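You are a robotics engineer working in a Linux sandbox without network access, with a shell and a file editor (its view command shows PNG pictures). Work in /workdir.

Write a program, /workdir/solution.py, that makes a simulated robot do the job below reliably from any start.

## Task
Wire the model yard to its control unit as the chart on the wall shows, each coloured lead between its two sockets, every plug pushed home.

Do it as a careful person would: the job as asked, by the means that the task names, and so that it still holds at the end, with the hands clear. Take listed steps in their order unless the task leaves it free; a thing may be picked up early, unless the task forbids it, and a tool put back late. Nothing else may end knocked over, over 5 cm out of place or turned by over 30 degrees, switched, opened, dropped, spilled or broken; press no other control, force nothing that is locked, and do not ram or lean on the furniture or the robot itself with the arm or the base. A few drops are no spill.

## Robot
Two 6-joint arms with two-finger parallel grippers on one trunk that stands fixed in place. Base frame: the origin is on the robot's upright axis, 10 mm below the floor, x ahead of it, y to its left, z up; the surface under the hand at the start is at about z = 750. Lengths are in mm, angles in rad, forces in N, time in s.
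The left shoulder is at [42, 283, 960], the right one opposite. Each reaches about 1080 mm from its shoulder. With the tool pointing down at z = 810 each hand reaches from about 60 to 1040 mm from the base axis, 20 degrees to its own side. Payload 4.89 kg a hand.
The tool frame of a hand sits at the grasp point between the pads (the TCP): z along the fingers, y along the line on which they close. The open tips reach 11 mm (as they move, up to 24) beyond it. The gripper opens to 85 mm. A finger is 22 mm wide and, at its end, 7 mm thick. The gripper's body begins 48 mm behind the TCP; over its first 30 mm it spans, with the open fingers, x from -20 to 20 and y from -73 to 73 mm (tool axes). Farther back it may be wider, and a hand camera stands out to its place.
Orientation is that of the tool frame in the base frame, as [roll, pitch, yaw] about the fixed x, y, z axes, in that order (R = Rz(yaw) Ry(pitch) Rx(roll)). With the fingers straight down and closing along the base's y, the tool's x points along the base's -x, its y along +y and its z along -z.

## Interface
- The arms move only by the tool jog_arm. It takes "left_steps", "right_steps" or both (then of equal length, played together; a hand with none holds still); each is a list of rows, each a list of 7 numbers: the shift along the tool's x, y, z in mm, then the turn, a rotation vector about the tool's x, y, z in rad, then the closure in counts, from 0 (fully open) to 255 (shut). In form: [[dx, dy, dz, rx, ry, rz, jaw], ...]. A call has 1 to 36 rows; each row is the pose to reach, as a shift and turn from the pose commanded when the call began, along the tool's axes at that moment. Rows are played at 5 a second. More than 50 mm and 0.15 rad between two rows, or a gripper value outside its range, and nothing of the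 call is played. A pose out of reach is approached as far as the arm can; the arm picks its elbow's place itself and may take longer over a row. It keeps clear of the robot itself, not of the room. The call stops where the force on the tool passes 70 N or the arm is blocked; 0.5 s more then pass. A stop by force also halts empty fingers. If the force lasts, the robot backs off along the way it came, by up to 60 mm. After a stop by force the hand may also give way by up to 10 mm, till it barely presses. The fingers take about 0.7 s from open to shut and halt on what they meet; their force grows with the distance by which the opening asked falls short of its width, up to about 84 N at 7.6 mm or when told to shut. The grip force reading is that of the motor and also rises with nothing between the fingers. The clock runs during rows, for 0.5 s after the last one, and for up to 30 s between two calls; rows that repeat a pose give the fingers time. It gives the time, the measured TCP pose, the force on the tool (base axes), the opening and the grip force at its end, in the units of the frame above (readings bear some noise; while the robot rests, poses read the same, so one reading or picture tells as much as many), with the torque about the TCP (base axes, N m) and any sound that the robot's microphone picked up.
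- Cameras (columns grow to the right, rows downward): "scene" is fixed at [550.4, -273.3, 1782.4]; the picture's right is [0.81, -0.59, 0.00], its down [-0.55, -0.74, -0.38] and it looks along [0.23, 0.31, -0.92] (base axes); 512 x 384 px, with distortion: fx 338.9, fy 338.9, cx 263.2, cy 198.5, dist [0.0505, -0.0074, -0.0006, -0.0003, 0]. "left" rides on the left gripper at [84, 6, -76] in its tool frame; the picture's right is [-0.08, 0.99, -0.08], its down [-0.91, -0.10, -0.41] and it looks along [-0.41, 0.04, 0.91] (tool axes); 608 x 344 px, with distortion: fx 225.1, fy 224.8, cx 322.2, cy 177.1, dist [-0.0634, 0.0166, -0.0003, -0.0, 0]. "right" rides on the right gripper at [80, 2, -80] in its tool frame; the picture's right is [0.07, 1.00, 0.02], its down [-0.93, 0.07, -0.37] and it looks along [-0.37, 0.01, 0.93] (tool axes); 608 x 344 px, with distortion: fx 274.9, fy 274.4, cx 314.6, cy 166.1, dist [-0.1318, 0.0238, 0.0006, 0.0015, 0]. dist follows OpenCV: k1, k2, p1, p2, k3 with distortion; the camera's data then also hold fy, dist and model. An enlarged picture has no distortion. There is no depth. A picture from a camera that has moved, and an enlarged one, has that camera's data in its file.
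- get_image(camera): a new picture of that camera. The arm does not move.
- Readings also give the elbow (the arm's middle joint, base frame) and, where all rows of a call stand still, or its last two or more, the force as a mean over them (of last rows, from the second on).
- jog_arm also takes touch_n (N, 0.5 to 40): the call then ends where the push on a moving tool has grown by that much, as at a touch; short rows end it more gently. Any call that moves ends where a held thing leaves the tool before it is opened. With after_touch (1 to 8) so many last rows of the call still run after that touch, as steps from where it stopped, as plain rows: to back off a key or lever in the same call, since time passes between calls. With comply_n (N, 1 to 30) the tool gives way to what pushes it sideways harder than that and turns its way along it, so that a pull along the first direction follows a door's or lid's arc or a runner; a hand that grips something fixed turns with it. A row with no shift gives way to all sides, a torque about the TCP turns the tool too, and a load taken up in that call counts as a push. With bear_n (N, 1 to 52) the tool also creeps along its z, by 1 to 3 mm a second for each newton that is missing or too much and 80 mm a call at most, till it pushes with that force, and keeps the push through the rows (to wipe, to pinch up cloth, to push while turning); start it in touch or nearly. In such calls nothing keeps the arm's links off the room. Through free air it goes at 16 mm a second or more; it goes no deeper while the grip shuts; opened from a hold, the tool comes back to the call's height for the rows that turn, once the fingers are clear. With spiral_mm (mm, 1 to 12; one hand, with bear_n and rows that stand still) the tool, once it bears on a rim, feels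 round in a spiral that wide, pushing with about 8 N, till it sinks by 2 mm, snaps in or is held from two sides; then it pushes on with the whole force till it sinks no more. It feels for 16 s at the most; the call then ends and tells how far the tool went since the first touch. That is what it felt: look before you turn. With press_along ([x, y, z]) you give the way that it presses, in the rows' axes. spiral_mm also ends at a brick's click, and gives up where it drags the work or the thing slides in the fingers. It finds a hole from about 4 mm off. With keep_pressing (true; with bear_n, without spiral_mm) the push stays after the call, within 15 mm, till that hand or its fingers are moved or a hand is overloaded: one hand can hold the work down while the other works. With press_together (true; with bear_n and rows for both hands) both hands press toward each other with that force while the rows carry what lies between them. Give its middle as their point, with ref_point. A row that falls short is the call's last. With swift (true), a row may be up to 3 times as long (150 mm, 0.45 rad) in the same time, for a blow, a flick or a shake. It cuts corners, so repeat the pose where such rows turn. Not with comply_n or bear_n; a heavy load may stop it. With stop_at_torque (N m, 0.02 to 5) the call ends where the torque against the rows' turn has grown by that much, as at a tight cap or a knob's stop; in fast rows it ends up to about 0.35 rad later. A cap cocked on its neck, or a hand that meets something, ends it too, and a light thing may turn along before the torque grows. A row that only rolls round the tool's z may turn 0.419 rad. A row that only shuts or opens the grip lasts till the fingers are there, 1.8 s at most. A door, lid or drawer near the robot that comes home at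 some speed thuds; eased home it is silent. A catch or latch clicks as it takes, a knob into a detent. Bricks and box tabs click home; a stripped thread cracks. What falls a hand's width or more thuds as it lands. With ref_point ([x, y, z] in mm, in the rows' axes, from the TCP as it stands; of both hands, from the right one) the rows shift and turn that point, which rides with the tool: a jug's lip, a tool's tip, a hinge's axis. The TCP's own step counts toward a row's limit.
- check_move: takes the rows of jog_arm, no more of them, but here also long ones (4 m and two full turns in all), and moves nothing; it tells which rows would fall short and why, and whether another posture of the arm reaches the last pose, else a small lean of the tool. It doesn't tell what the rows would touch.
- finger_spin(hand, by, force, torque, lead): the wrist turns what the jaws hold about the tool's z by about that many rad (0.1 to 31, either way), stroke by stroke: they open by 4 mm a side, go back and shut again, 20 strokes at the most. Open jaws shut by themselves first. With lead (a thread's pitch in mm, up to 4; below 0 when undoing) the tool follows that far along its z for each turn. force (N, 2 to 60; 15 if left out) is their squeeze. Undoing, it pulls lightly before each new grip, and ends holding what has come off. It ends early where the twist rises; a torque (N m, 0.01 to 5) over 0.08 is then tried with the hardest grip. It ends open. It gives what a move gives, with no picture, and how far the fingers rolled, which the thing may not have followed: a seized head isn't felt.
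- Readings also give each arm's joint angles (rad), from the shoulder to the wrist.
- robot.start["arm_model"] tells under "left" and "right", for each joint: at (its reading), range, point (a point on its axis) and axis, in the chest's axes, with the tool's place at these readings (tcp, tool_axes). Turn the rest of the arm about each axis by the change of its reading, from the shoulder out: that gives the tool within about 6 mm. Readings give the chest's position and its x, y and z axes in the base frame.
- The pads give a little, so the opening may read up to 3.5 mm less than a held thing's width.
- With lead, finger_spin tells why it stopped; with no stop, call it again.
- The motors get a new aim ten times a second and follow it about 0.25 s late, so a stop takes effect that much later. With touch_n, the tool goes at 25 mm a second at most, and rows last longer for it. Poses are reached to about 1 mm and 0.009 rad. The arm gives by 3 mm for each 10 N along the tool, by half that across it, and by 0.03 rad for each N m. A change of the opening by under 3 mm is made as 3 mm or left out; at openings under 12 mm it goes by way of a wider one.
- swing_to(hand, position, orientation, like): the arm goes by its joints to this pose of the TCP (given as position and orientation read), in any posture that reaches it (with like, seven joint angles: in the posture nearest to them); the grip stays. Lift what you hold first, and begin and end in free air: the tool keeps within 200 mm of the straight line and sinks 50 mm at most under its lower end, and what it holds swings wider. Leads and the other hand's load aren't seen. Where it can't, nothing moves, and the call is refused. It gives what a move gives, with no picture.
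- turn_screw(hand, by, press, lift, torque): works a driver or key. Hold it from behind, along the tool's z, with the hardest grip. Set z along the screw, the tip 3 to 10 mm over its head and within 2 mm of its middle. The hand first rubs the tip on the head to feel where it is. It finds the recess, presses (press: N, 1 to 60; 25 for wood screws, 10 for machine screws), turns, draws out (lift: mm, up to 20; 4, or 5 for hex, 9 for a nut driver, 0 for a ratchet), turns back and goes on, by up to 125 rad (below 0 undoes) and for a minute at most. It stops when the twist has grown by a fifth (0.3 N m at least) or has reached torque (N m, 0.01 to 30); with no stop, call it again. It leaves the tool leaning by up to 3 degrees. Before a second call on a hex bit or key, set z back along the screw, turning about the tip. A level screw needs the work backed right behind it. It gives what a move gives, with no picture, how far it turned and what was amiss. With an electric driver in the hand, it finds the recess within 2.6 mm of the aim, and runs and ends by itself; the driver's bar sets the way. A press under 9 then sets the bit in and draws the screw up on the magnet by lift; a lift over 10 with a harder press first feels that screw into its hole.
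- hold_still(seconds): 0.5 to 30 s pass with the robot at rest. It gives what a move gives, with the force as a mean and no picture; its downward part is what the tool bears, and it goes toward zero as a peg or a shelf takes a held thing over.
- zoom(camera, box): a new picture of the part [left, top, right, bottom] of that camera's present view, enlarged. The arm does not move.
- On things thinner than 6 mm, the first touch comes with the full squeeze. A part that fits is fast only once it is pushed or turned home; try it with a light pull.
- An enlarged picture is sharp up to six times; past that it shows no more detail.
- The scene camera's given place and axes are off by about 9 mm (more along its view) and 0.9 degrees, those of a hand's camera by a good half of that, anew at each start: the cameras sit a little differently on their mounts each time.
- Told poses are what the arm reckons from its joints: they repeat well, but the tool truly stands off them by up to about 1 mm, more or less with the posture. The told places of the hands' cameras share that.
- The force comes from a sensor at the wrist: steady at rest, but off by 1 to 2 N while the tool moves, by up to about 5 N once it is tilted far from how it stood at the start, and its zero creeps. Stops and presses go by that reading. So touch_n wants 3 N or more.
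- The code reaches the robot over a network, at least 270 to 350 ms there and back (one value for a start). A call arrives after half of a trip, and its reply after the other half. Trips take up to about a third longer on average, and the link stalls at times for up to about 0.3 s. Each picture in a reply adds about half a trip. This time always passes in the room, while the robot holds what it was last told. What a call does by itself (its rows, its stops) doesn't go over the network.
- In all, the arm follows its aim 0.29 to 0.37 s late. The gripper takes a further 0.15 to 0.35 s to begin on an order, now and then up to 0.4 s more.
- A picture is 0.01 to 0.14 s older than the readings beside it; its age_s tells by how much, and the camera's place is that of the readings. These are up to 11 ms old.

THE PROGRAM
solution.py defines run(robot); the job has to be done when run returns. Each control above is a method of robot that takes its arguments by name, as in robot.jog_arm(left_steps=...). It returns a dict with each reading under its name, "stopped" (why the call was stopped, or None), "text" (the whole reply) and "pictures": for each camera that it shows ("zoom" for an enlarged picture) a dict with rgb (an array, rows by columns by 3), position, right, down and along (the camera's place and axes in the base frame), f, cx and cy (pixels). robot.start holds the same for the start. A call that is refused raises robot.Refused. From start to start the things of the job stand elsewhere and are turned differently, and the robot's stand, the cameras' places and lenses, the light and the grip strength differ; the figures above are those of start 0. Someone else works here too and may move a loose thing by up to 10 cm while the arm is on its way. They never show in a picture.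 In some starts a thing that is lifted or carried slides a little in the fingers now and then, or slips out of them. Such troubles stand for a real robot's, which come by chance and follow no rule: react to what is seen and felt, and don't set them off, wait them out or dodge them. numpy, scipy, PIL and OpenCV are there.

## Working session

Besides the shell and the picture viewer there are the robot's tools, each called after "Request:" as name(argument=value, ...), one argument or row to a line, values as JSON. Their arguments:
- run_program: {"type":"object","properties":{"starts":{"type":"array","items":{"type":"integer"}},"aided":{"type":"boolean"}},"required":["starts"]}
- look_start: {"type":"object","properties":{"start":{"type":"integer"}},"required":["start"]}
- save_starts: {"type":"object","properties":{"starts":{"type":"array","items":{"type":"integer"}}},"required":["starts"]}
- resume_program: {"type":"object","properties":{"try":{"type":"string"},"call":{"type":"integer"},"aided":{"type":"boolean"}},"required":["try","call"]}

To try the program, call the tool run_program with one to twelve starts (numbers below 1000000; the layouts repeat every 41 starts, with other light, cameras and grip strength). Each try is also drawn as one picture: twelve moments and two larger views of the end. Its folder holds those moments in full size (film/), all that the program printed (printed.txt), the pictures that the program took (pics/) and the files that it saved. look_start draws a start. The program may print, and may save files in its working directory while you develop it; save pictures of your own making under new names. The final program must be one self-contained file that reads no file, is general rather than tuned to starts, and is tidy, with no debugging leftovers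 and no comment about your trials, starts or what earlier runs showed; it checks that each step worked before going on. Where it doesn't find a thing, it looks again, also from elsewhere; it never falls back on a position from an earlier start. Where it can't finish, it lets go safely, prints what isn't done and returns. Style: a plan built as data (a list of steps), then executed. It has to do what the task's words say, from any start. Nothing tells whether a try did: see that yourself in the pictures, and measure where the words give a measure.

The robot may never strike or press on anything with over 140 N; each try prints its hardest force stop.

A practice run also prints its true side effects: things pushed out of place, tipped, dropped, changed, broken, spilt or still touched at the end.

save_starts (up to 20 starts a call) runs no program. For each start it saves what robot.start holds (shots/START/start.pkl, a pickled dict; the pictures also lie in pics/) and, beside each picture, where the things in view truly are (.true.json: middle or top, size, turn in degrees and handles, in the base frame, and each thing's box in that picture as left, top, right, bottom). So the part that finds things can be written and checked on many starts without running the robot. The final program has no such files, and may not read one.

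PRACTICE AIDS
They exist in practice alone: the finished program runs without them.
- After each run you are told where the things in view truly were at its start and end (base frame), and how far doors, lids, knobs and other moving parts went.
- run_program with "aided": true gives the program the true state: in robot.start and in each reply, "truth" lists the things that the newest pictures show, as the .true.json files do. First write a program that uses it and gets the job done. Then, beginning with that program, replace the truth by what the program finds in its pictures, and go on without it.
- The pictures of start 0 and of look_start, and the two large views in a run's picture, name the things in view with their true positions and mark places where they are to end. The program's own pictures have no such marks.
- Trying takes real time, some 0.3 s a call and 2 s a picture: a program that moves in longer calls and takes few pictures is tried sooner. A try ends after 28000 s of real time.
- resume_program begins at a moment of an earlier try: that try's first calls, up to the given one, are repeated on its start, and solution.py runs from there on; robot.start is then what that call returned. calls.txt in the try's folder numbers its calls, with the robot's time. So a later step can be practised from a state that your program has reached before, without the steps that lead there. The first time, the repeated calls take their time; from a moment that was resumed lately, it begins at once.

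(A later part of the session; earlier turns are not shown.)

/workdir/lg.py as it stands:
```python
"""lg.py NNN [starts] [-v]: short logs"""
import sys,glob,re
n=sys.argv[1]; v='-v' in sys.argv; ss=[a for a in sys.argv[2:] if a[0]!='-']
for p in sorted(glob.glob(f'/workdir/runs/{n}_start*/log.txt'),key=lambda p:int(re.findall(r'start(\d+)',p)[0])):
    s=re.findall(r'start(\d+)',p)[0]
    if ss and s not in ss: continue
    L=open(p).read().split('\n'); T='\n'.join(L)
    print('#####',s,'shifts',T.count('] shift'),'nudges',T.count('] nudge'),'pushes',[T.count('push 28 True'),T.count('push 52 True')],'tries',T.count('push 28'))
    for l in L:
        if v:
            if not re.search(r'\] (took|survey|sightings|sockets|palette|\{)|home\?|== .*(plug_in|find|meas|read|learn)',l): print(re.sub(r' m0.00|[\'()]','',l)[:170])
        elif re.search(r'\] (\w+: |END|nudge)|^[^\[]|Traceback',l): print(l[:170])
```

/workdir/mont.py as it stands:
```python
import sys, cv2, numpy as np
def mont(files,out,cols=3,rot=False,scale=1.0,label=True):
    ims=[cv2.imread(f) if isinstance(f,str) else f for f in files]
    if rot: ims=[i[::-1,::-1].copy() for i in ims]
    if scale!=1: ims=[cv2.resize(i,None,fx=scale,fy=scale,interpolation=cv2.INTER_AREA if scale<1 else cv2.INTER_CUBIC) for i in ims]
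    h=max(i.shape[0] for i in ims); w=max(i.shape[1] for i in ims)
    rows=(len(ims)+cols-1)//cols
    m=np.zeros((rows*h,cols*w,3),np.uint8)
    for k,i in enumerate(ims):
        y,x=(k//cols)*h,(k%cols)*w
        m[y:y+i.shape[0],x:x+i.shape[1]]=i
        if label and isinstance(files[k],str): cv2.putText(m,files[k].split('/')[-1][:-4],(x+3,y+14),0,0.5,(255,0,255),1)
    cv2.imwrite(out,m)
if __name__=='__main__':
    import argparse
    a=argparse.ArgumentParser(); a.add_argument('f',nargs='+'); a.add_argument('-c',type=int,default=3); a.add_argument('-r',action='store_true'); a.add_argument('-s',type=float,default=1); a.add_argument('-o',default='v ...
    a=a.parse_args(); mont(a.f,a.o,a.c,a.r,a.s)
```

```bash
cd /workdir && cat src/b_yard.py src/d_leads.py
```

```text
# ---------------------------------------------------------------- the sockets

ROW = np.array([6, 5, 4, 2.5, 1.5, 0.5, -0.5, -1.5, -2.5, -4, -5, -6])    # in pitches, from the left
CONTROL, YARD = range(3, 9), (0, 1, 2, 9, 10, 11)


def find_rings(rgb):
    """Middles of the light, elliptic rings with a dark hole."""
    grey = cv2.GaussianBlur(rgb.astype(np.float32).mean(2), (0, 0), 0.7)
    grey = cv2.resize(grey, None, fx=2, fy=2, interpolation=cv2.INTER_CUBIC)
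    found = []
    for level in np.geomspace(28, 190, 16):
        outlines, tree = cv2.findContours((grey > level).astype(np.uint8), cv2.RETR_CCOMP, cv2.CHAIN_APPROX_NONE)
        for outline, (_, _, child, parent) in zip(outlines, tree[0] if outlines else []):
            if parent >= 0 or child < 0 or tree[0][child][0] >= 0 or not 24 < len(outline) < 1500:
                continue
            disc, hole = cv2.moments(outline), cv2.moments(outlines[child])
            if not 0.02 * disc["m00"] < hole["m00"] < 0.5 * disc["m00"]:
                continue
            middle = np.array([disc["m10"], disc["m01"]]) / disc["m00"]
            spread = 4 * np.array([[disc["mu20"], disc["mu11"]], [disc["mu11"], disc["mu02"]]]) / disc["m00"]
            rounded = np.linalg.cholesky(np.linalg.inv(spread))
            uneven = np.linalg.norm((outline[:, 0] - middle) @ rounded, axis=1).std()
            offset = np.linalg.norm((np.array([hole["m10"], hole["m01"]]) / hole["m00"] - middle) @ rounded)
            if uneven < 0.05 and offset < 0.2:
                found.append([*((middle - 0.5) / 2), np.sqrt(disc["m00"] / np.pi) / 2])
    found, rings = np.array(found).reshape(-1, 3), []
    while len(found):
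        same = np.linalg.norm(found[:, :2] - found[0, :2], axis=1) < found[0, 2] / 2
        if same.sum() >= 3:
            rings.append(np.median(found[same, :2], 0))
        found = found[~same]
    return np.array(rings).reshape(-1, 2)


def number_rings(views):
    """Which socket each ring in these pictures (from one place) is: {socket: ray}."""
    rings = [(view, find_rings(view.rgb)) for view in views]
    rays = np.vstack([np.zeros((0, 3))] + [view.rays(pixels) for view, pixels in rings if len(pixels)])
    rays = rays[rays[:, 2] < -0.1]
    level = rays[:, :2] / -rays[:, 2:]
    best = {}
    for a, b in permutations(level, 2):
        if a[1] - b[1] < 0.03 or abs(a[0] - b[0]) > a[1] - b[1]:
            continue
        for first in range(len(ROW) - 3):
            pitch = (a - b) / (ROW[first] - ROW[first + 3])
            off = np.linalg.norm(a + np.outer(ROW - ROW[first], pitch)[:, None] - level, axis=2)
            hits = np.flatnonzero(off.min(1) < 0.17 * np.linalg.norm(pitch))
            if len(hits) > len(best):
                best = {k: rays[off[k].argmin()] for k in hits}
    return best if len(best) >= 8 else {}


@dataclass
class Yard:
    """The row of sockets, and the table in front of it."""
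    sockets: np.ndarray

    def __post_init__(self):
        step, self.middle = np.polyfit(ROW, self.sockets, 1)
        self.pitch = np.linalg.norm(step)
        self.yaw = np.arctan2(-step[0], step[1])
        self.inward, self.left = heading(self.yaw), heading(self.yaw + np.pi / 2)
        self.scale = self.pitch / 50.0
        self.table = self.middle[2] - 45.0 * self.scale

    def point(self, out, side, height):
        """The point that far out from the face, to the left of the middle, and over the table."""
        return raised(self.middle - out * self.inward + side * self.left, self.table + height)

    def out(self, point):
        return (self.middle - point[..., :3]) @ self.inward

    def side(self, point):
        return (point[..., :3] - self.middle) @ self.left


def adjust(sockets, pictures):
    """Fits the sockets and the cameras' mounting errors to the rings in [(hand, shot)]."""
    def unpack(x):
        return x[12:].reshape(-1, 3), dict(zip(HANDS, x[:12].reshape(2, 6) * [1, 1, 1, 1e-3, 1e-3, 1e-3]))

    def misses(x):
        """For each picture: how far (mm) each ring lies from each socket."""
        points, fix = unpack(x)
        for (hand, shot), pixels in zip(pictures, rings):
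            view = View(shot, fix[hand])
            yield (view.project(points) - pixels[:, None]) * ((points - view.origin) @ view.axes[:, 2:]) / shot["f"]

    def residuals(x):
        points = unpack(x)[0]
        bends = [np.diff(panel, 2, axis=0).ravel() for panel in np.split(points, [CONTROL.start, CONTROL.stop])]
        return np.concatenate([*(miss[pair].ravel() for miss, pair in zip(misses(x), pairs)),
                               0.02 * x[:12], 0.1 * np.diff(points[:, 2]), *bends])

    rings = [find_rings(shot["rgb"]) for _, shot in pictures]
    fit = np.r_[np.zeros(12), sockets.ravel()]
    for reach in (24, 10, 3, 1):
        pairs = [np.linalg.norm(miss, axis=2) < reach for miss in misses(fit)]
        fit = least_squares(residuals, fit, loss="soft_l1", f_scale=0.4, max_nfev=40).x
    print('sightings', sum(pair.sum(0) for pair in pairs), [int(p.sum()) for p in pairs])  # dev
    if sum(pair.sum(0) for pair in pairs).reshape(-1, 3).sum(1).min() < 5:
        raise Trouble("the sockets could not be measured")
    return unpack(fit)


# ---------------------------------------------------------------- colours

COLOURS = ("red", "orange", "yellow", "green", "blue", "white")
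HUES = np.radians([24, 46, 83, 175, 252])       # of the first five, seen from the table's tint


def tint(rgb):
    """Colour without brightness, as a complex number."""
    r, g, b = np.moveaxis(rgb / (np.linalg.norm(rgb, axis=-1, keepdims=True) + 1e-3), -1, 0)
    return (r - g) / np.sqrt(2) + 1j * (r + g - 2 * b) / np.sqrt(6)


def blur(image, sigma, weight=None):
    """Gaussian mean, of the weighted pixels alone if a weight is given."""
    if np.iscomplexobj(image):
        return blur(image.real, sigma, weight) + 1j * blur(image.imag, sigma, weight)
    if weight is not None:
        mean = (image * weight).sum() / (weight.sum() + 1e-6)
        return (blur(image * weight, sigma) + 1e-3 * mean) / (blur(weight, sigma) + 1e-3)
    return cv2.GaussianBlur(image.astype(np.float32), (0, 0), sigma)


class Tabletop:
    """A view of the table, with the colour that the bare table has at each pixel."""

    def __init__(self, view, yard):
        self.view, self.rgb = view, blur(view.rgb, 0.7) + 4
        pixels = np.indices(view.size).T
        ground = view.on_plane(pixels, yard.point(0, 0, 0), UP).reshape(*pixels.shape[:2], 3)
        self.seen = (yard.out(ground) > 8) & (yard.out(ground) < 550) & (np.abs(yard.side(ground)) < 560)
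        self.seen &= (self.rgb.max(2) > 24) & ~view.hidden
        sample = self.seen if self.seen.any() else ~self.seen
        self.per_mm = view.lens[0, 0] / np.median(np.linalg.norm(ground - view.origin, axis=2)[sample])
        tints = tint(self.rgb)
        self.shift = tints - complex(np.median(tints[sample].real), np.median(tints[sample].imag))
        rim = int(1.5 * self.per_mm) + 1
        bare = self.seen & ~ndimage.binary_dilation(np.abs(blur(self.shift, self.per_mm)) > 0.06, iterations=rim)
        for _ in range(2):
            self.table = np.dstack([blur(self.rgb[..., k], 9 * self.per_mm, bare) for k in range(3)]) + 1e-3
            bare &= ~ndimage.binary_dilation(blur(self.rgb / self.table, 1.0)[..., 2] > 1.22, iterations=rim)


def ridge(image, width):
    return image > 0.85 * ndimage.maximum_filter(image, int(width) | 1)


class Palette:
    """The colours of the table and of the leads, learnt from one camera's views of all leads."""

    def __init__(self, tops):
        self.table = np.median(np.concatenate([top.table[top.seen] for top in tops]), 0)
        gains, shifts = [], []
        for top in tops:
            gain = top.rgb / top.table
            core = top.seen & ridge(np.linalg.norm((gain - 1) * self.table, axis=2), 7 * top.per_mm)
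            gains.append(gain[core])
            shifts.append(top.shift[core])
        gains, shifts = np.concatenate(gains), np.concatenate(shifts)
        white = (gains[:, 2] > 1.3) & (gains[:, 0] > 0.8)
        vivid = ~white & (np.abs(shifts) > 0.17)
        hues = HUES.copy()
        warm = vivid & (np.abs(np.angle(shifts) - HUES[:2].mean()) < 0.5)
        hues[:2] = np.percentile(np.angle(shifts[warm]), [15, 85]) if warm.any() else HUES[:2]
        for _ in range(6):
            nearest = np.cos(np.angle(shifts)[:, None] - hues).argmax(1)
            groups = [vivid & (nearest == k) for k in range(len(HUES))]
            hues = np.array([np.angle(shifts[own].sum() + np.exp(1j * hue)) for own, hue in zip(groups, HUES)])
        self.leads = []; self.hues = hues; self.counts = [g.sum() for g in (*groups, white)]
        for colour, own in zip(COLOURS, (*groups, white)):
            if own.sum() < 20:
                raise Trouble(f"the {colour} lead was not seen")
            strength = gains[own, 2] if colour == "white" else np.abs(shifts[own])
            self.leads.append(self.table * np.median(gains[own][strength >= np.median(strength)], 0))

    def label(self, top):
        """Each pixel's colour number (or TABLE, or UNSEEN), by unmixing it into table and lead."""
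        flat = top.rgb / top.table * self.table
        pull = 0.16 * np.linalg.norm(self.table)
        pixels = np.dstack([flat, np.full(flat.shape[:2], pull)])
        shares, misses = [], []
        for lead in self.leads:
            mix = np.array([[*self.table, pull], [*lead, pull]])
            parts = pixels @ np.linalg.pinv(mix)
            shares.append(parts[..., 1] / np.maximum(parts.sum(2), 0.5))
            misses.append(np.linalg.norm(pixels - parts @ mix, axis=2) + 1e3 * (shares[-1] < 0.1))
        nearest = np.argmin(misses, 0)
        share = np.take_along_axis(np.array(shares), nearest[None], 0)[0]
        sure = np.clip(share, 0, 1) ** 4
        votes = [blur((nearest == k) * sure, 1.2 * top.per_mm) for k in range(len(COLOURS))]
        labels = np.where(share > 0.48, np.argmax(votes, 0), TABLE)
        for k in range(len(COLOURS)):
            own = (labels == k) & top.seen
            width = max(2, int(round(1.5 * top.per_mm)))
            parts, _ = ndimage.label(ndimage.binary_opening(own, np.ones((width, width))), np.ones((3, 3)))
            labels[own & ((parts == 0) | (np.bincount(parts.ravel())[parts] < 30 * top.per_mm ** 2))] = TABLE
        labels[~top.seen] = UNSEEN
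        return labels


# ---------------------------------------------------------------- plugs and cords

BODY, GIRTH, DIAGONAL, PIN, SLEEVE, CORD = 26.0, 12.0, 17.0, 9.5, 12.0, 4.0     # a lead's measures at scale 1


@dataclass
class Spot:
    """A place on a lead, and the way the lead runs there (on a plug: toward the pin)."""
    middle: np.ndarray
    yaw: float
    match: float = 0.0                          # how much it looks like a plug
    room: float = 0.0                           # to spare around the fingers

    def local(self, points):
        return ((points - self.middle) @ turn(self.yaw))[..., :2]


def spot_plugs(own, unsure, scale):
    """Plugs in a map of one colour (1 mm cells, rows away from the yard): [(row, column, turn, match)]."""
    along, across = (a.ravel() for a in np.meshgrid(np.arange(-33, 24, 1.5), np.arange(-12, 13, 1.5)))
    half = np.select([np.abs(along) < BODY / 2, along > 0, along > -BODY / 2 - SLEEVE], [GIRTH / 2, -9, 3.6], 2.0)
    inside = (np.abs(across) < half - 0.4) * np.where((np.abs(across) > 2) != (along < -BODY / 2 - 4), 1, 0.3)
    outside = (np.abs(across) > half + 2) * (np.abs(np.abs(along) - BODY / 2 - 0.5) > 2) / (4 + np.abs(across))
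    weight = inside / inside.sum() - 1.3 * outside / outside.sum()
    inner, outer = (cv2.distanceTransform(m.astype(np.uint8), cv2.DIST_L2, 5) for m in (own, ~own))
    swell = np.clip(np.median(inner[own & ridge(inner, 5)]) - 2.3, -0.5, 1.5)
    image = np.maximum(np.clip(0.5 + (blur(inner - outer, 0.8) - swell) / 3, 0, 1), 0.4 * unsure)

    def match(row, column, yaw):
        offsets = -scale * (along + 1j * across) * np.exp(1j * yaw)
        return ndimage.map_coordinates(image, [row + offsets.real, column + offsets.imag], order=1) @ weight

    yaws, rough, found = np.arange(40) * np.pi / 20, [], []
    for row, column in 2 * np.argwhere(inner[::2, ::2] - swell > 3.8)[:900]:
        matches = match(row, column, yaws[:, None])
        rough.append((matches.max(), row, column, yaws[matches.argmax()]))
    for first, *start in sorted(rough, reverse=True):
        if first > 0.45 and len(found) < 6 and all(np.hypot(start[0] - f[0], start[1] - f[1]) > 9 for f in found):
            best = minimize(lambda x: -match(*x), start, method="Nelder-Mead", options={
                "initial_simplex": start + np.vstack([np.zeros(3), np.diag([1, 1, 0.08])]), "xatol": 0.02})
            found.append((*best.x, -best.fun))
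    return found


def looks_home(view, yard, socket, colour, palette):
    """Whether a plug of this colour is seen reaching right up to the socket's ring."""
    top = yard.sockets[socket] + yard.scale * GIRTH / 2 * UP
    front, body, beside = (np.median(view.sample(grid(top, -yard.inward, outs, yard.left, sides)), (0, 1)) + 4
                           for outs, sides in (((3, 3.5, 4), (-2, 0, 2)), (range(8, 19), (-2, 0, 2)),
                                               (range(8, 19), (-15, 15))))
    unlike = np.abs(tint(np.array(palette.leads)) - tint(body))
    print('  home?', socket, colour, '%.2f %.2f' % (np.linalg.norm(front - body) / np.linalg.norm(body), np.linalg.norm(beside - body) / np.linalg.norm(body)), unlike.round(2))  # dev
    return (np.linalg.norm(front - body) < 0.3 * np.linalg.norm(body) < np.linalg.norm(beside - body)
            and unlike[COLOURS.index(colour)] < unlike.min() + 0.08)


class Layout:
    """Where the leads lie on the table: all their points and their loose plugs, by colour."""

    def __init__(self, yard, labelled, seated):
        cells = grid(yard.point(0, 560, 5), -yard.inward, np.arange(550), -yard.left, np.arange(1120))
        masks, found = np.zeros((len(COLOURS), *cells.shape[:2]), bool), [[] for _ in COLOURS]
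        block = np.array([[-out, a, b] for out in (0, BODY + 5) for a in (-8, 8) for b in (-8, 8)]) @ turn(yard.yaw).T
        for view, labels in labelled:
            labels = labels.astype(np.int16)
            for socket in seated:
                outline = cv2.convexHull(view.project(yard.sockets[socket] + block).astype(np.int32))
                cv2.fillConvexPoly(labels, outline, UNSEEN)
            flat = view.labels_at(cells, labels)
            for k in range(len(COLOURS)):
                own = flat == k
                masks[k] |= own
                if own.any():
                    found[k] += spot_plugs(own, ~own & (flat != TABLE), yard.scale)
        self.points = {colour: cells[::2, ::2][mask[::2, ::2]] for colour, mask in zip(COLOURS, masks)}
        self.plugs = {colour: [] for colour in COLOURS}
        for plugs, spots in zip(self.plugs.values(), found):
            for row, column, yaw, match in sorted(spots, key=lambda spot: -spot[3]):
                middle = yard.point(row, 560 - column, yard.scale * GIRTH / 2)
                apart = all(np.any(np.abs(plug.local(middle)) > [26, 9]) for plug in plugs)
                if match > 0.55 and apart and len(plugs) < 2:
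                    plugs.append(Spot(middle, yard.yaw + wrap(yaw), match))

    def others(self, colour, among=COLOURS):
        """The points of the other leads."""
        return np.vstack([np.zeros((0, 3))] + [self.points[lead] for lead in set(among) - {colour}])
```

```bash
cd /workdir && cat src/e_chart.py src/f_eyes.py; cat pv.py; cat dev.py
```

```text
# ---------------------------------------------------------------- the chart

INKS = np.array([[0.85, 0.16, 0.14], [0.98, 0.48, 0.1], [0.98, 0.82, 0.12],
                 [0.12, 0.55, 0.25], [0.14, 0.33, 0.85], [1.0, 1.0, 1.0]])      # as COLOURS, on white paper


def lettering(grey, ink):
    """The inked part of a picture, in a form that can be compared by a dot product."""
    if not ink.any():
        raise Trouble("a label could not be read")
    patch = cv2.resize(grey[ndimage.find_objects(ink.astype(int))[0]], (72, 20), interpolation=cv2.INTER_AREA)
    patch = blur(patch, 1.0).ravel()
    return unit(patch - patch.mean())


def read_label(view, yard, socket):
    """The name or digit over a socket."""
    cells = grid(yard.sockets[socket], yard.scale * UP, np.arange(38, 9, -0.2),
                 yard.scale * yard.left, np.arange(25, -25, -0.2))
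    if view.labels_at(cells, view.hidden.astype(int)).any():
        raise Trouble("a label was out of sight")
    grey = blur(view.sample(cells).mean(2), 0.8)
    if socket in CONTROL:
        grey = grey[:, 70:180]
    level = np.percentile(grey, [10, 93]).mean()
    parts, count = ndimage.label(grey > level)
    light = parts == 1 + np.argmax(np.bincount(parts.ravel(), minlength=count + 2)[1:])
    if socket in CONTROL:
        return lettering(grey, light)
    plate = ndimage.binary_erosion(ndimage.binary_fill_holes(light), iterations=3)
    return lettering(-grey, plate & (grey < level))


def chart_rows(view, yard):
    """[(colour of the line, digit, name)] for the rows of the chart."""
    cells = grid(yard.point(-270, 0, 0), UP, np.arange(430, 40, -0.5), yard.left, np.arange(330, -330, -0.5))
    rgb = view.sample(cells)
    grey = blur(rgb.mean(2), 0.8)
    paper = cv2.morphologyEx(blur(rgb, 2.0), cv2.MORPH_CLOSE, np.ones((91, 91))) + 1
    dark = (blur(rgb, 1.5) / paper).max(2) < 0.45
    gaps, _ = ndimage.label(~dark)
    dark |= np.bincount(gaps.ravel())[gaps] < 9000
    blocks = cv2.morphologyEx(dark.astype(np.uint8), cv2.MORPH_OPEN, np.ones((41, 41)))
    parts, _ = ndimage.label(blocks)
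    boxes = [(np.array([rows.start + rows.stop, columns.start + columns.stop]) // 2, (rows, columns))
             for rows, columns in ndimage.find_objects(parts)
             if rows.stop - rows.start < 85 and blocks[rows, columns].mean() > 0.85]
    found = []
    for (left, digit), (right, name) in permutations(boxes, 2):
        if abs(left[0] - right[0]) < 22 and 400 < right[1] - left[1] < 700 and grey[name].size > 2 * grey[digit].size:
            line = tuple((np.linspace(left, right, 100)[22:62] + [12, 0]).round().astype(int).T)
            texts = [grey[box][5:-5, 5:-5] for box in (digit, name)]
            found.append((np.median(rgb[line], 0) / np.median(paper[line], 0),
                          *(lettering(text, text > np.percentile(text, [10, 97]).mean()) for text in texts)))
    return found


def read_chart(view, yard, labels):
    """{colour: its two sockets}."""
    rows = chart_rows(view, yard)
    if len(rows) != len(COLOURS):
        raise Trouble("the chart's rows were not found")
    lines, digits, names = map(np.array, zip(*rows))
    likeness = (1 - np.abs(tint(lines)[:, None] - tint(INKS)),
                digits @ np.array([labels[k] for k in CONTROL]).T, names @ np.array([labels[k] for k in YARD]).T)
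    choices = [linear_sum_assignment(-like)[1] for like in likeness]
    if min(like[range(len(rows)), choice].min() for like, choice in zip(likeness, choices)) < 0.6:
        raise Trouble("the chart could not be read")
    return {COLOURS[colour]: tuple(sorted((CONTROL[digit], YARD[name]))) for colour, digit, name in zip(*choices)}


# ---------------------------------------------------------------- looking

PARK = {hand: pose([300, 360 * side, 1080]) for hand, side in HANDS.items()}
GROUPS = (("left", (0, 1, 2)), ("left", (3, 4, 5)), ("right", (9, 10, 11)), ("right", (6, 7, 8)))  # seen together
TIPS, FINGER = 24.2, np.array([11.0, 7.0])      # how far the shut tips reach; a finger's half width and thickness
BULK = np.array([[20, 66, 45], [20, -66, 45], [-20, 66, 45], [-20, -66, 45], [-118, 32, 50], [-118, -32, 50]])


class Eyes:
    """Takes the hands to where their cameras can see things, and tells what they see."""

    def __init__(self, rig):
        self.rig, self.yard, self.palettes = rig, None, {}

    def allows(self, hand, at):
        """Whether the hand reaches this pose, clear of the side wall, the yard and the parked hand."""
        arm, yard = self.rig.arms[hand], self.yard
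        bulk = at[:3] + BULK @ turn(*at[3:]).T
        return (np.linalg.norm((at - PARK[other(hand)])[:2]) > 270 and arm.reaches(at)
                and yard.side(arm.wrist(at)[0]) > -528 and yard.side(bulk).min() > -580
                and np.all((yard.out(bulk) > 8) | (bulk[:, 2] > yard.table + 96 * yard.scale)))

    def hand_near(self, point):
        """The hand on the point's side; near the middle, the one that is out already."""
        return max(HANDS, key=lambda hand: HANDS[hand] * self.yard.side(point) + 180 * (not self.is_parked(hand)))

    def is_parked(self, hand):
        return np.linalg.norm(self.rig.aim[hand] - PARK[hand]) < 20

    def travel(self, goals, opening):
        """Takes the hands to {hand: pose}, over the leads and plugs; a hand that has none is parked first."""
        rig, safe = self.rig, self.yard.table + 115
        idle = {hand: PARK[hand] for hand in HANDS if hand not in goals and not self.is_parked(hand)}
        for hand in HANDS:
            if rig.aim[hand][2] < safe - 20:
                rig.move(hand, raised(rig.aim[hand], safe), step=25)
        for moves in filter(None, (idle, goals)):
            rig.opening.update({hand: opening for hand in moves})
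            if rig.move_all({hand: [raised(goal, max(goal[2], safe)), goal] for hand, goal in moves.items()}):
                raise Trouble("an arm was stopped on its way")

    def viewpoint(self, hand, point, distance, slant, yaw=0.0):
        """The least slanted pose, from this slant on, from which the hand can look at the point."""
        for more in np.arange(0, 0.5, 0.05):
            for aside in (0, 40, -40, 80, -80, 130, -130):
                at = self.rig.facing(hand, point + aside * self.yard.left, distance, self.yard.yaw + yaw, slant + more)
                if self.allows(hand, at):
                    return at
                if not self.rig.arms[hand].reaches(at):
                    break
        raise Trouble("there is no place to look from")

    def find_yard(self):
        rig = self.rig
        rig.opening = {hand: SHUT for hand in HANDS}
        for ahead, shift, pitch in ((560, -60, 0.55), (500, -60, 0.6), (620, -100, 0.55), (560, 20, 0.45)):
            rays, origins = [], []
            rig.move_all({hand: [pose([ahead, shift + 190 * side, 1040], 0, pitch)] for hand, side in HANDS.items()})
            for hand in HANDS:
                views = [rig.zoom(hand, [left, 90, left + 280, 250]) for left in (50, 280)]
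                rays.append(number_rings(views))
                origins.append(views[0].origin)
            both = sorted(set(rays[0]) & set(rays[1]))
            if len(both) >= 4:
                step, middle = np.polyfit(ROW[both], [meet(origins, [r[k] for r in rays]) for k in both], 1)
                self.yard = Yard(middle + np.outer(ROW, step))
                if 0.8 < self.yard.scale < 1.2:
                    return
        raise Trouble("the row of sockets was not found")

    def measure_sockets(self):
        rig, yard, pictures = self.rig, self.yard, []
        for hand, side in HANDS.items():
            for along, distance, slant, yaw in ((4.5, 230, 0.95, 0), (4.0, 230, 0.7, -0.7), (4.0, 210, 0.45, 0),
                                                (2.5, 230, 0.7, 0.7), (1.0, 230, 0.95, 0), (1.0, 230, 0.7, -0.7),
                                                (2.5, 330, 0.8, 0)):
                target = yard.middle + side * along * yard.pitch * yard.left
                with suppress(Trouble):
                    self.travel({hand: self.viewpoint(hand, target, distance, slant, side * yaw)}, SHUT)
                    near = np.abs(ROW - side * along) <= distance / 90
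                    pictures.append((hand, rig.look(hand, yard.sockets[near], 32).shot))
        sockets, rig.fix = adjust(yard.sockets, pictures)
        self.yard = Yard(sockets)
        DUMP['fix'] = rig.fix; DUMP['sockets'] = sockets; print('sockets', len(pictures), self.yard.scale, sockets[:, 2] - self.yard.middle[2])  # dev

    def read_wiring(self):
        """{colour: its two sockets}, from the chart and the sockets' labels."""
        rig, yard, labels = self.rig, self.yard, {}
        for reader, distance in (("right", 560), ("left", 520), ("right", 480), ("left", 440)):
            with suppress(Trouble):
                for hand, group in GROUPS:
                    middle = yard.sockets[group[1]] + 25 * UP
                    self.travel({hand: self.viewpoint(hand, middle + 15 * UP, distance / 2.2, 1.05)}, OPEN)
                    view = rig.look(hand, grid(middle, UP, [-22, 22], yard.left, [-82, 82]))
                    labels.update({socket: read_label(view, yard, socket) for socket in group})
                middle = yard.point(-270, 0, 240)
                self.travel({reader: self.viewpoint(reader, middle + 40 * UP, distance, 1.5)}, OPEN)
                return read_chart(rig.look(reader, grid(middle, UP, [-160, 130], yard.left, [-240, 240])), yard, labels)
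        raise Trouble("the chart could not be read")

    def tabletop(self, hand, outs, sides):
        corners = [self.yard.point(out, side, 0) for out in outs for side in sides]
        return Tabletop(self.rig.look(hand, corners, 0), self.yard)

    def learn_colours(self):
        for hand in reversed(HANDS):
            self.travel({hand: self.viewpoint(hand, self.yard.point(170, 0, 0), 470, 0.2)}, SHUT)
            self.palettes[hand] = Palette([self.tabletop(hand, (20, 340), (0, side)) for side in (450, -450)])
            p = self.palettes[hand]; print('palette', hand, np.degrees(p.hues).round(), p.table.round(), np.array(p.leads).round().astype(int).tolist(), np.array(p.counts)); DUMP['pal' + hand] = p.__dict__  # dev

    def labelled(self, hand, outs, sides):
        top = self.tabletop(hand, outs, sides)
        return top.view, self.palettes[hand].label(top)

    def survey(self, seated):
        """The layout of the whole table."""
        tiles = []
        for outs, aim, slant in (((0, 270), 30, 0.35), ((220, 520), 310, 0.05)):
            self.travel({hand: self.viewpoint(hand, self.yard.point(aim, 210 * side, 0), 400, slant)
                         for hand, side in HANDS.items()}, SHUT)
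            tiles += [self.labelled(hand, outs, (-40 * side, 480 * side)) for hand, side in HANDS.items()]
        return Layout(self.yard, tiles, seated)

    def scan(self, hand, point, seated):
        """The layout around a point, seen from above it."""
        self.travel({hand: self.viewpoint(hand, point, 330, 0.0)}, OPEN)
        outs, sides = self.yard.out(point) + [-100, 100], self.yard.side(point) + [-170, 170]
        return Layout(self.yard, [self.labelled(hand, outs, sides)], seated)

    def doubtful_sockets(self, seated):
        """The sockets among {socket: colour} where no plug of that colour is seen flush with the ring."""
        yard, doubtful = self.yard, []
        for hand, group in GROUPS:
            middle = yard.sockets[group[1]] - 20 * yard.inward
            self.travel({hand: self.viewpoint(hand, middle, 250, 0.45)}, OPEN)
            view = self.rig.look(hand, grid(middle, yard.inward, [-35, 35], yard.left, [-75, 75]))
            doubtful += [socket for socket in group if socket in seated
                         and not looks_home(view, yard, socket, seated[socket], self.palettes[hand])]
        return doubtful
"""pv.py run call call ... [-l] : pictures of these calls (and labels)"""
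from dev import *
def pal(d,h):
    p=S.Palette.__new__(S.Palette); p.__dict__=d['pal'+h]; return p
if __name__=='__main__':
    ims=[]; lab='-l' in sys.argv; sc=0.7; cols=3
    for a in sys.argv[1:]:
        if 'start' in a: d=load(a); y=S.Yard(d['sockets']); name=a
        elif a.startswith('-s'): sc=float(a[2:])
        elif a.startswith('-c'): cols=int(a[2:])
        elif a!='-l':
            k=int(a)
            while not d['calls'][k-1]['reply']['pictures']: k-=1
            v=view_of(d,k); im=v.rgb[::-1,::-1,::-1].copy(); cv2.putText(im,f'{name[4:]} {k}',(5,335),0,0.7,(255,0,255),2); ims.append(im)
            if lab: ims.append(paint(pal(d,v.hand).label(S.Tabletop(v,y)))[::-1,::-1])
    mont(ims,'view/m.png',cols,scale=sc)
import pickle, numpy as np, cv2, os, sys, time, types
from mont import mont
np.set_printoptions(precision=2,suppress=True,linewidth=220)
S=types.ModuleType('S'); sys.modules['S']=S
_src=''.join(open('/workdir/src/'+f).read() for f in sorted(os.listdir('/workdir/src')) if f[0] in 'abcdefgh' and f.endswith('.py'))
open('/workdir/_lib.py','w').write(_src)
S.DUMP={}
exec(compile(_src,'/workdir/_lib.py','exec'),S.__dict__)
PAL=np.array([[60,60,60],[0,0,0],[0,0,255],[0,140,255],[0,255,255],[0,200,0],[255,80,0],[255,255,255]],np.uint8)
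def paint(l): return PAL[l+2]
def load(name): return pickle.load(open(f'/workdir/runs/{name}/dump.pkl','rb'))
def at(state,h):
    from scipy.spatial.transform import Rotation
    return S.pose(state[h+'_position'],*S.angles_of(Rotation.from_euler('xyz',state[h+'_orientation']).as_matrix()@S.FINGERS_DOWN))
def view_of(d,k):
    "k: call number (1-based) or a shot"
    if not isinstance(k,int): k=[i+1 for i,c in enumerate(d['calls']) if any(p is k for p in c['reply'].get('pictures',{}).values())][0]
    c=d['calls'][k-1]; h=c['kw']['camera']; shot=list(c['reply']['pictures'].values())[0]
    if isinstance(shot['rgb'],bytes): shot=dict(shot,rgb=cv2.imdecode(np.frombuffer(shot['rgb'],np.uint8),1))
    v=S.View(shot,d['fix'][h]).hide_fingers(at(c['state'],h),c['state'][h+'_grip_width']); v.hand=h; v.truth=c['reply'].get('truth'); return v
```

```bash
cd /workdir && python lg.py 010 4 -v | head -120
```

```text
##### 4 shifts 9 nudges 0 pushes [0, 5] tries 33
[0] PLAN [find_yard, measure_sockets, read_chart, learn_colours]
[60] PLAN [set_aside yellow, set_aside green, fetch red, set_aside blue, set_aside white, fetch orange, fetch yellow, fetch blue, fetch white, fetch green, inspect]
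[60] == 104s set_aside yellow red, orange
[63] shift yellow right o264 s-4 a126 -> o255 s-15 a17
[73] == 137s set_aside green red, orange, yellow, blue, white
[82] shift green left o266 s372 a94 -> o255 s345 a0
[89] == 174s fetch red
[98] scan red 168 155 [o156 s130 a22 m0.98, 33, o178 s182 a23 m0.98, 33]
[98] plug red right 4 pitch 0.00
[111]   push 28 False short 4.1 side 0.1 up 0.2 [-21.41   3.57   2.54] 11.2
[112]   push 52 True short -1.3 side 0.4 up 0.7 [-43.55   8.33   3.15] 11.2
[118] scan red 164 173 [o171 s189 a72 m0.98, 50]
[118] plug red left 0 pitch 0.24
[126]   push 28 False short 4.0 side -0.1 up 0.4 [-20.04   6.8    2.78] 11.5
[127]   push 52 True short -1.4 side 0.1 up 0.7 [-40.55  13.32   3.78] 11.2
[130] == 266s set_aside blue red, orange, yellow
[139] shift blue right o250 s-162 a150 -> o270 s75 a0
[148] == 304s set_aside white red, orange, yellow, blue
[157] shift white right o241 s-225 a181 -> o210 s-375 a0
[165] == 341s fetch orange
[174] shift orange right o212 s-135 a121 -> o195 s-195 a0
[186] scan orange 195 -195 [o241 s-280 a-59 m0.96, 19, o194 s-238 a-8 m0.95, 27]
[188] scan orange 217 -259 [o241 s-279 a-59 m0.97, 20, o194 s-238 a-7 m0.96, 27]
[188] plug orange right 8 pitch 0.00
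[200]   push 28 False short 3.4 side -0.2 up 1.0 [-20.97   3.64   3.59] 11.2
[201]   push 52 False short 1.3 side -0.1 up 1.6 [-45.93  10.23   4.31] 11.2
[202]   push 52 False short 1.2 side -0.1 up 1.6 [-50.01  12.94   1.4 ] 11.2
[209]   push 28 False short 3.4 side 0.4 up -1.4 [-20.89   3.05   0.86] 11.2
[210]   push 52 False short 1.6 side 0.4 up -1.0 [-45.86   8.88   3.33] 11.2
[211]   push 52 False short 1.4 side 0.4 up -0.9 [-50.19  12.24   1.24] 11.2
[218]   push 28 False short 6.6 side 0.5 up 1.9 [-23.01   4.66   4.39] 11.2
[219]   push 52 False short 2.1 side 0.2 up 3.7 [-43.67  10.36   4.36] 11.2
[220]   push 52 False short 1.8 side 0.1 up 3.8 [-49.91  13.04   1.57] 11.2
[227]   push 28 False short 3.2 side -1.9 up 1.1 [-21.9    1.22   3.03] 11.2
[228]   push 52 False short 1.5 side -2.1 up 1.8 [-45.48   8.97   3.53] 11.2
[229]   push 52 False short 1.3 side -2.1 up 1.9 [-50.47  11.89   0.44] 11.2
[236]   push 28 False short 3.7 side 2.2 up 0.5 [-20.35   7.78   3.41] 11.2
[237]   push 52 False short 0.5 side 2.5 up 0.9 [-44.57  11.42   3.71] 11.2
[238]   push 52 False short 0.5 side 2.4 up 0.9 [-49.92  12.31   1.78] 11.2
[245]   push 28 False short 7.5 side 0.3 up 0.4 [-23.64   4.12   3.88] 11.2
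[246]   push 52 False short 6.0 side 0.1 up 1.8 [-45.9   10.54   4.71] 11.2
[247]   push 52 False short 5.9 side 0.1 up 1.9 [-49.63  13.02   0.44] 11.2
[252]   push 28 False short 7.6 side 0.4 up 0.7 [-23.75   5.56   3.93] 11.2
[253]   push 52 False short 6.0 side 0.5 up 1.9 [-45.99  10.4    4.63] 11.2
[254]   push 52 False short 5.9 side 0.5 up 2.0 [-50.    13.25   1.85] 11.2
[261] plug_in: the orange plug did not go in
[267] PLAN [fetch orange, fetch blue, fetch yellow, fetch white, fetch green, inspect]
[267] == 552s fetch orange
[270] shift orange right o353 s-180 a94 -> o180 s-165 a0
[280] scan orange 180 -165 [o194 s-219 a-41 m0.85, 1, o175 s-196 a-4 m0.84, 2]
[280] plug orange right 8 pitch 0.00
[291]   push 28 False short 2.6 side 0.4 up 1.1 [-21.34   3.59   4.13] 11.2
[292]   push 52 False short 0.6 side 0.0 up 1.7 [-45.95  10.65   3.96] 11.2
[293]   push 52 False short 0.5 side 0.1 up 1.8 [-50.26  13.86  -0.16] 11.2
[300]   push 28 False short 2.6 side 0.3 up -1.1 [-21.14   2.31   0.07] 11.2
[301]   push 52 False short 0.4 side 0.6 up -0.4 [-46.16   8.71   3.3 ] 11.2
[302]   push 52 False short 0.3 side 0.6 up -0.4 [-50.33  12.42   0.67] 11.2
[308]   push 28 False short 5.9 side 0.6 up 2.0 [-23.16   4.02   4.82] 11.2
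[309]   push 52 False short 1.2 side 0.2 up 3.9 [-43.93   8.98   4.84] 11.2
[310]   push 52 False short 1.1 side 0.1 up 4.0 [-50.37  12.77   0.62] 11.2
[317]   push 28 False short 3.4 side -2.0 up 1.3 [-22.3    1.43   3.97] 11.2
[318]   push 52 False short 0.7 side -2.3 up 1.9 [-44.36   8.58   4.95] 11.2
[319]   push 52 False short 0.5 side -2.2 up 2.0 [-50.31  12.52   1.31] 11.2
[326]   push 28 False short 2.9 side 2.5 up 1.0 [-20.5    6.67   3.8 ] 11.2
[327]   push 52 False short 1.1 side 2.7 up 1.4 [-46.02  11.15   4.33] 11.2
[328]   push 52 False short 1.0 side 2.6 up 1.5 [-50.03  13.02   1.17] 11.2
[333]   push 28 False short 6.5 side 0.0 up 0.4 [-23.94   4.75   3.13] 11.2
[334]   push 52 False short 4.7 side 0.2 up 1.9 [-45.81  10.55   4.66] 11.2
[335]   push 52 False short 4.5 side 0.2 up 2.1 [-49.44  13.12   0.97] 11.2
[342]   push 28 False short 6.5 side 1.2 up 0.4 [-23.37   4.73   4.01] 11.2
[343]   push 52 False short 5.2 side 1.1 up 1.7 [-46.    10.61   4.84] 11.2
[344]   push 52 False short 4.9 side 1.0 up 1.8 [-50.24  13.01   1.18] 11.2
[350] plug_in: the orange plug did not go in
[356] PLAN [fetch orange, fetch blue, fetch yellow, fetch white, fetch green, inspect]
[356] == 746s fetch orange
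[359] shift orange right o295 s-116 a158 -> o195 s-195 a0
[371] scan orange 195 -195 [o221 s-148 a20 m0.87, 8, o208 s-177 a9 m0.87, 7]
[371] plug orange right 8 pitch 0.00
[379]   push 28 False short 4.7 side 0.3 up 0.6 [-21.69   3.04   3.1 ] 11.2
[380]   push 52 True short -0.5 side 0.2 up 0.9 [-42.86   8.37   3.59] 11.2
[385] scan orange 191 -173 [o146 s-207 a-107 m0.88, 50]
[385] plug orange right 11 pitch 0.00
[397]   push 28 False short 4.3 side 0.3 up 2.2 [-20.87   5.08   3.57] 11.2
[398]   push 52 False short 2.6 side 0.3 up 2.3 [-45.51  10.76   4.52] 11.2
[399]   push 52 False short 2.5 side 0.3 up 2.4 [-50.2   11.69   0.57] 11.2
[406]   push 28 False short 5.1 side 0.1 up -0.4 [-21.54   5.1    2.  ] 11.2
[407]   push 52 False short 2.8 side 0.2 up -0.3 [-45.05  10.78   3.21] 11.2
[408]   push 52 False short 2.8 side 0.2 up -0.2 [-50.34  12.16   1.22] 11.2
[415]   push 28 False short 7.3 side 0.0 up 1.4 [-23.57   4.95   3.23] 11.2
[416]   push 52 False short 5.8 side 0.0 up 2.7 [-45.58  10.88   4.33] 11.2
[417]   push 52 False short 2.0 side 0.1 up 5.4 [-47.57  11.81   1.89] 11.2
[422]   push 28 False short 6.7 side 0.7 up 1.2 [-22.77   5.4    4.8 ] 11.2
[423]   push 52 False short 4.9 side 1.2 up 2.9 [-44.76  11.22   5.32] 11.2
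[424]   push 52 False short 4.6 side 1.1 up 3.1 [-48.95  13.37   0.88] 11.2
[431]   push 28 False short 4.4 side 2.0 up 3.0 [-20.82   6.51   5.19] 11.2
[432]   push 52 False short 2.2 side 2.1 up 2.9 [-43.96  11.91   4.26] 11.2
[433]   push 52 False short 2.1 side 2.2 up 3.0 [-49.89  13.5    0.92] 11.2
[438]   push 28 False short 7.2 side 0.3 up 1.3 [-22.78   5.52   4.14] 11.2
[439]   push 52 False short 4.7 side 0.4 up 3.3 [-44.56  11.33   5.33] 11.2
[440]   push 52 False short 4.5 side 0.4 up 3.5 [-48.79  13.52   1.69] 11.2
[446]   push 28 False short 6.8 side 0.2 up 0.8 [-23.41   5.1    4.37] 11.2
[447]   push 52 False short 5.1 side 0.1 up 2.4 [-45.35  11.06   5.58] 11.2
[448]   push 52 False short 4.9 side 0.1 up 2.5 [-49.1   13.4    1.49] 11.2
[454] plug_in: the orange plug did not go in
[460] PLAN [fetch blue, fetch yellow, fetch white, fetch green, inspect]
[460] == 970s fetch blue
[463] shift blue left o438 s67 a121 -> o270 s180 a0
[472] scan blue 270 180 [o259 s248 a23 m0.97, 19, o295 s76 a-35 m0.97, 50]
[472] plug blue right 3 pitch 0.00
[482]   push 28 False short 3.4 side 0.7 up -0.0 [-22.42   3.97   1.58] 16.0
[483]   push 52 True short -1.5 side 0.1 up -0.4 [-42.55   9.29   0.73] 16.0
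[489] scan blue 215 226 [o242 s258 a114 m0.98, 21]
[489] plug blue left 1 pitch 0.28
[498]   push 28 False short 4.6 side -0.2 up 1.0 [-20.11   8.13   3.36] 11.5
[499]   push 52 True short -0.9 side -0.0 up 1.5 [-42.46  15.09   4.05] 11.2
[502] == 1079s fetch yellow
[511] shift yellow right o417 s-71 a136 -> o240 s-195 a0
[521] scan yellow 240 -195 [o235 s-226 a0 m0.97, 39, o235 s-162 a-6 m0.96, 39]
[521] plug yellow right 10 pitch 0.00
```

```bash
cd /workdir && for s in 2 5 6; do python lg.py 010 $s -v | grep -v "PLAN\|==" | awk '/\] plug /{buf=prev "\n"} {buf=buf $0 "\n"; prev=$0} /did not go in/{print buf}' | cut -c1-110 | awk 'NR<=400' | grep -v "^$" | awk '/scan/{n=0} {n++; if(n<=10 || /did not/) print}'; done; python lg.py 010 4 -v | tail -n +121 | head -14
```

```text
[195] scan red 288 111 [o287 s111 a-137 m0.98, 35]
[195] plug red left 0 pitch 0.08
[208]   push 28 False short 2.7 side 0.2 up 0.9 [-20.51   5.81   3.68] 11.6
[209]   push 52 False short 0.7 side 0.3 up 1.8 [-43.95  11.51   4.14] 11.6
[210]   push 52 False short 0.6 side 0.2 up 1.9 [-49.82  11.68   1.72] 11.6
[217]   push 28 False short 3.7 side -0.2 up -1.4 [-19.79   6.53   0.72] 11.6
[218]   push 52 False short 0.5 side 0.1 up -1.4 [-44.9   13.05   3.2 ] 11.6
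[219]   push 52 False short 0.3 side -0.0 up -1.4 [-50.95  14.37   1.39] 11.6
[226]   push 28 False short 6.5 side -0.2 up 2.1 [-22.56   5.83   4.36] 11.6
[227]   push 52 False short 1.1 side 0.2 up 3.7 [-41.21  11.31   4.39] 11.6
[271] plug_in: the red plug did not go in
[334] scan orange 208 -212 [o226 s-183 a52 m0.93, 19, o189 s-243 a-25 m0.93, 41]
[334] plug orange right 11 pitch 0.00
[346]   push 28 False short 2.1 side 0.4 up 0.7 [-20.82   2.81   3.24] 11.6
[347]   push 52 False short 0.9 side 0.1 up 1.5 [-45.76  10.34   4.52] 11.6
[348]   push 52 False short 0.8 side 0.1 up 1.6 [-50.19  11.13   1.86] 11.6
[353]   push 28 False short 3.5 side 0.1 up -1.5 [-20.9    4.47  -0.87] 11.6
[354]   push 52 False short 0.3 side -0.1 up -1.6 [-44.84   9.72   2.65] 11.6
[355]   push 52 False short 0.2 side -0.1 up -1.6 [-51.07  11.47   1.09] 11.6
[360]   push 28 False short 6.8 side 0.0 up 0.6 [-23.2    4.72   4.31] 11.6
[361]   push 52 False short 5.5 side 0.1 up 2.0 [-45.3   10.29   4.74] 11.6
[401] plug_in: the orange plug did not go in
[279] scan yellow 214 -134 [o258 s-172 a-106 m0.95, 50]
[279] plug yellow right 10 pitch 0.00
[291]   push 28 False short 3.2 side -0.1 up 3.2 [-22.84  -2.     5.77] 11.2
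[292]   push 52 False short 2.4 side -0.2 up 3.3 [-48.23  -4.73   3.74] 11.2
[293]   push 52 False short 2.3 side -0.2 up 3.4 [-51.19  -3.83   1.07] 11.2
[300]   push 28 False short 3.3 side -0.3 up 0.4 [-23.55  -1.99   5.11] 11.2
[301]   push 52 False short 2.9 side -0.2 up 0.8 [-48.88  -4.59   3.97] 11.2
[302]   push 52 False short 2.6 side -0.1 up 0.8 [-51.63  -4.05   1.39] 11.2
[308]   push 28 False short 5.8 side 0.3 up -1.6 [-23.48  -1.97   3.37] 11.2
[309]   push 52 False short 4.1 side 0.5 up -0.3 [-46.81  -3.83   5.37] 11.2
[348] plug_in: the yellow plug did not go in
[172] scan orange 225 -135 [o226 s-173 a-11 m0.93, 35, o286 s-169 a-72 m0.91, -7]
[172] plug orange right 8 pitch 0.00
[183]   push 28 False short 3.9 side 0.1 up 1.1 [-21.37  -0.78   4.18] 11.6
[184]   push 52 False short 2.8 side -0.0 up 1.6 [-47.54  -0.31   4.57] 11.6
[185]   push 52 False short 2.7 side -0.0 up 1.6 [-52.36   0.96   1.82] 11.6
[192]   push 28 False short 3.9 side 0.7 up -1.3 [-21.48  -1.34   2.38] 11.6
[193]   push 52 False short 2.8 side 0.6 up -0.8 [-47.93  -1.4    4.55] 11.6
[194]   push 52 False short 2.8 side 0.5 up -0.8 [-51.75   0.53   1.3 ] 11.6
[201]   push 28 False short 8.1 side -0.2 up 1.2 [-23.79  -0.41   4.37] 11.6
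[208]   push 28 False short 5.3 side -1.8 up 1.3 [-21.97  -2.35   3.89] 11.6
[241] plug_in: the orange plug did not go in
[533]   push 28 False short 4.1 side 0.0 up 0.7 [-20.9    4.53   2.69] 11.2
[534]   push 52 False short 2.0 side 0.2 up 1.2 [-45.38  10.75   2.94] 11.2
[535]   push 52 False short 1.9 side 0.1 up 1.3 [-50.06  13.1    0.39] 11.2
[540]   push 28 False short 3.9 side 0.3 up -1.3 [-20.8    4.59   0.99] 11.2
[541]   push 52 False short 1.9 side -0.0 up -0.7 [-45.34  10.75   3.62] 11.2
[542]   push 52 False short 1.8 side 0.0 up -0.6 [-50.16  13.54   1.19] 11.2
[549]   push 28 False short 6.5 side -0.1 up 2.3 [-22.17   5.12   4.09] 11.2
[550]   push 52 False short 2.1 side 0.0 up 4.1 [-43.46  10.73   4.33] 11.2
[551]   push 52 False short 2.0 side 0.1 up 4.2 [-49.91  13.32  -0.14] 11.2
[558]   push 28 False short 4.4 side -2.1 up 1.5 [-21.49   2.33   2.91] 11.2
[559]   push 52 False short 1.3 side -2.2 up 2.1 [-44.99   9.03   3.95] 11.2
[560]   push 52 False short 1.3 side -2.2 up 2.1 [-50.2   12.78   1.14] 11.2
[567]   push 28 False short 3.8 side 2.4 up 1.2 [-20.28   6.9    3.39] 11.2
[568]   push 52 False short 1.7 side 2.6 up 1.9 [-45.19  10.97   4.01] 11.2
```

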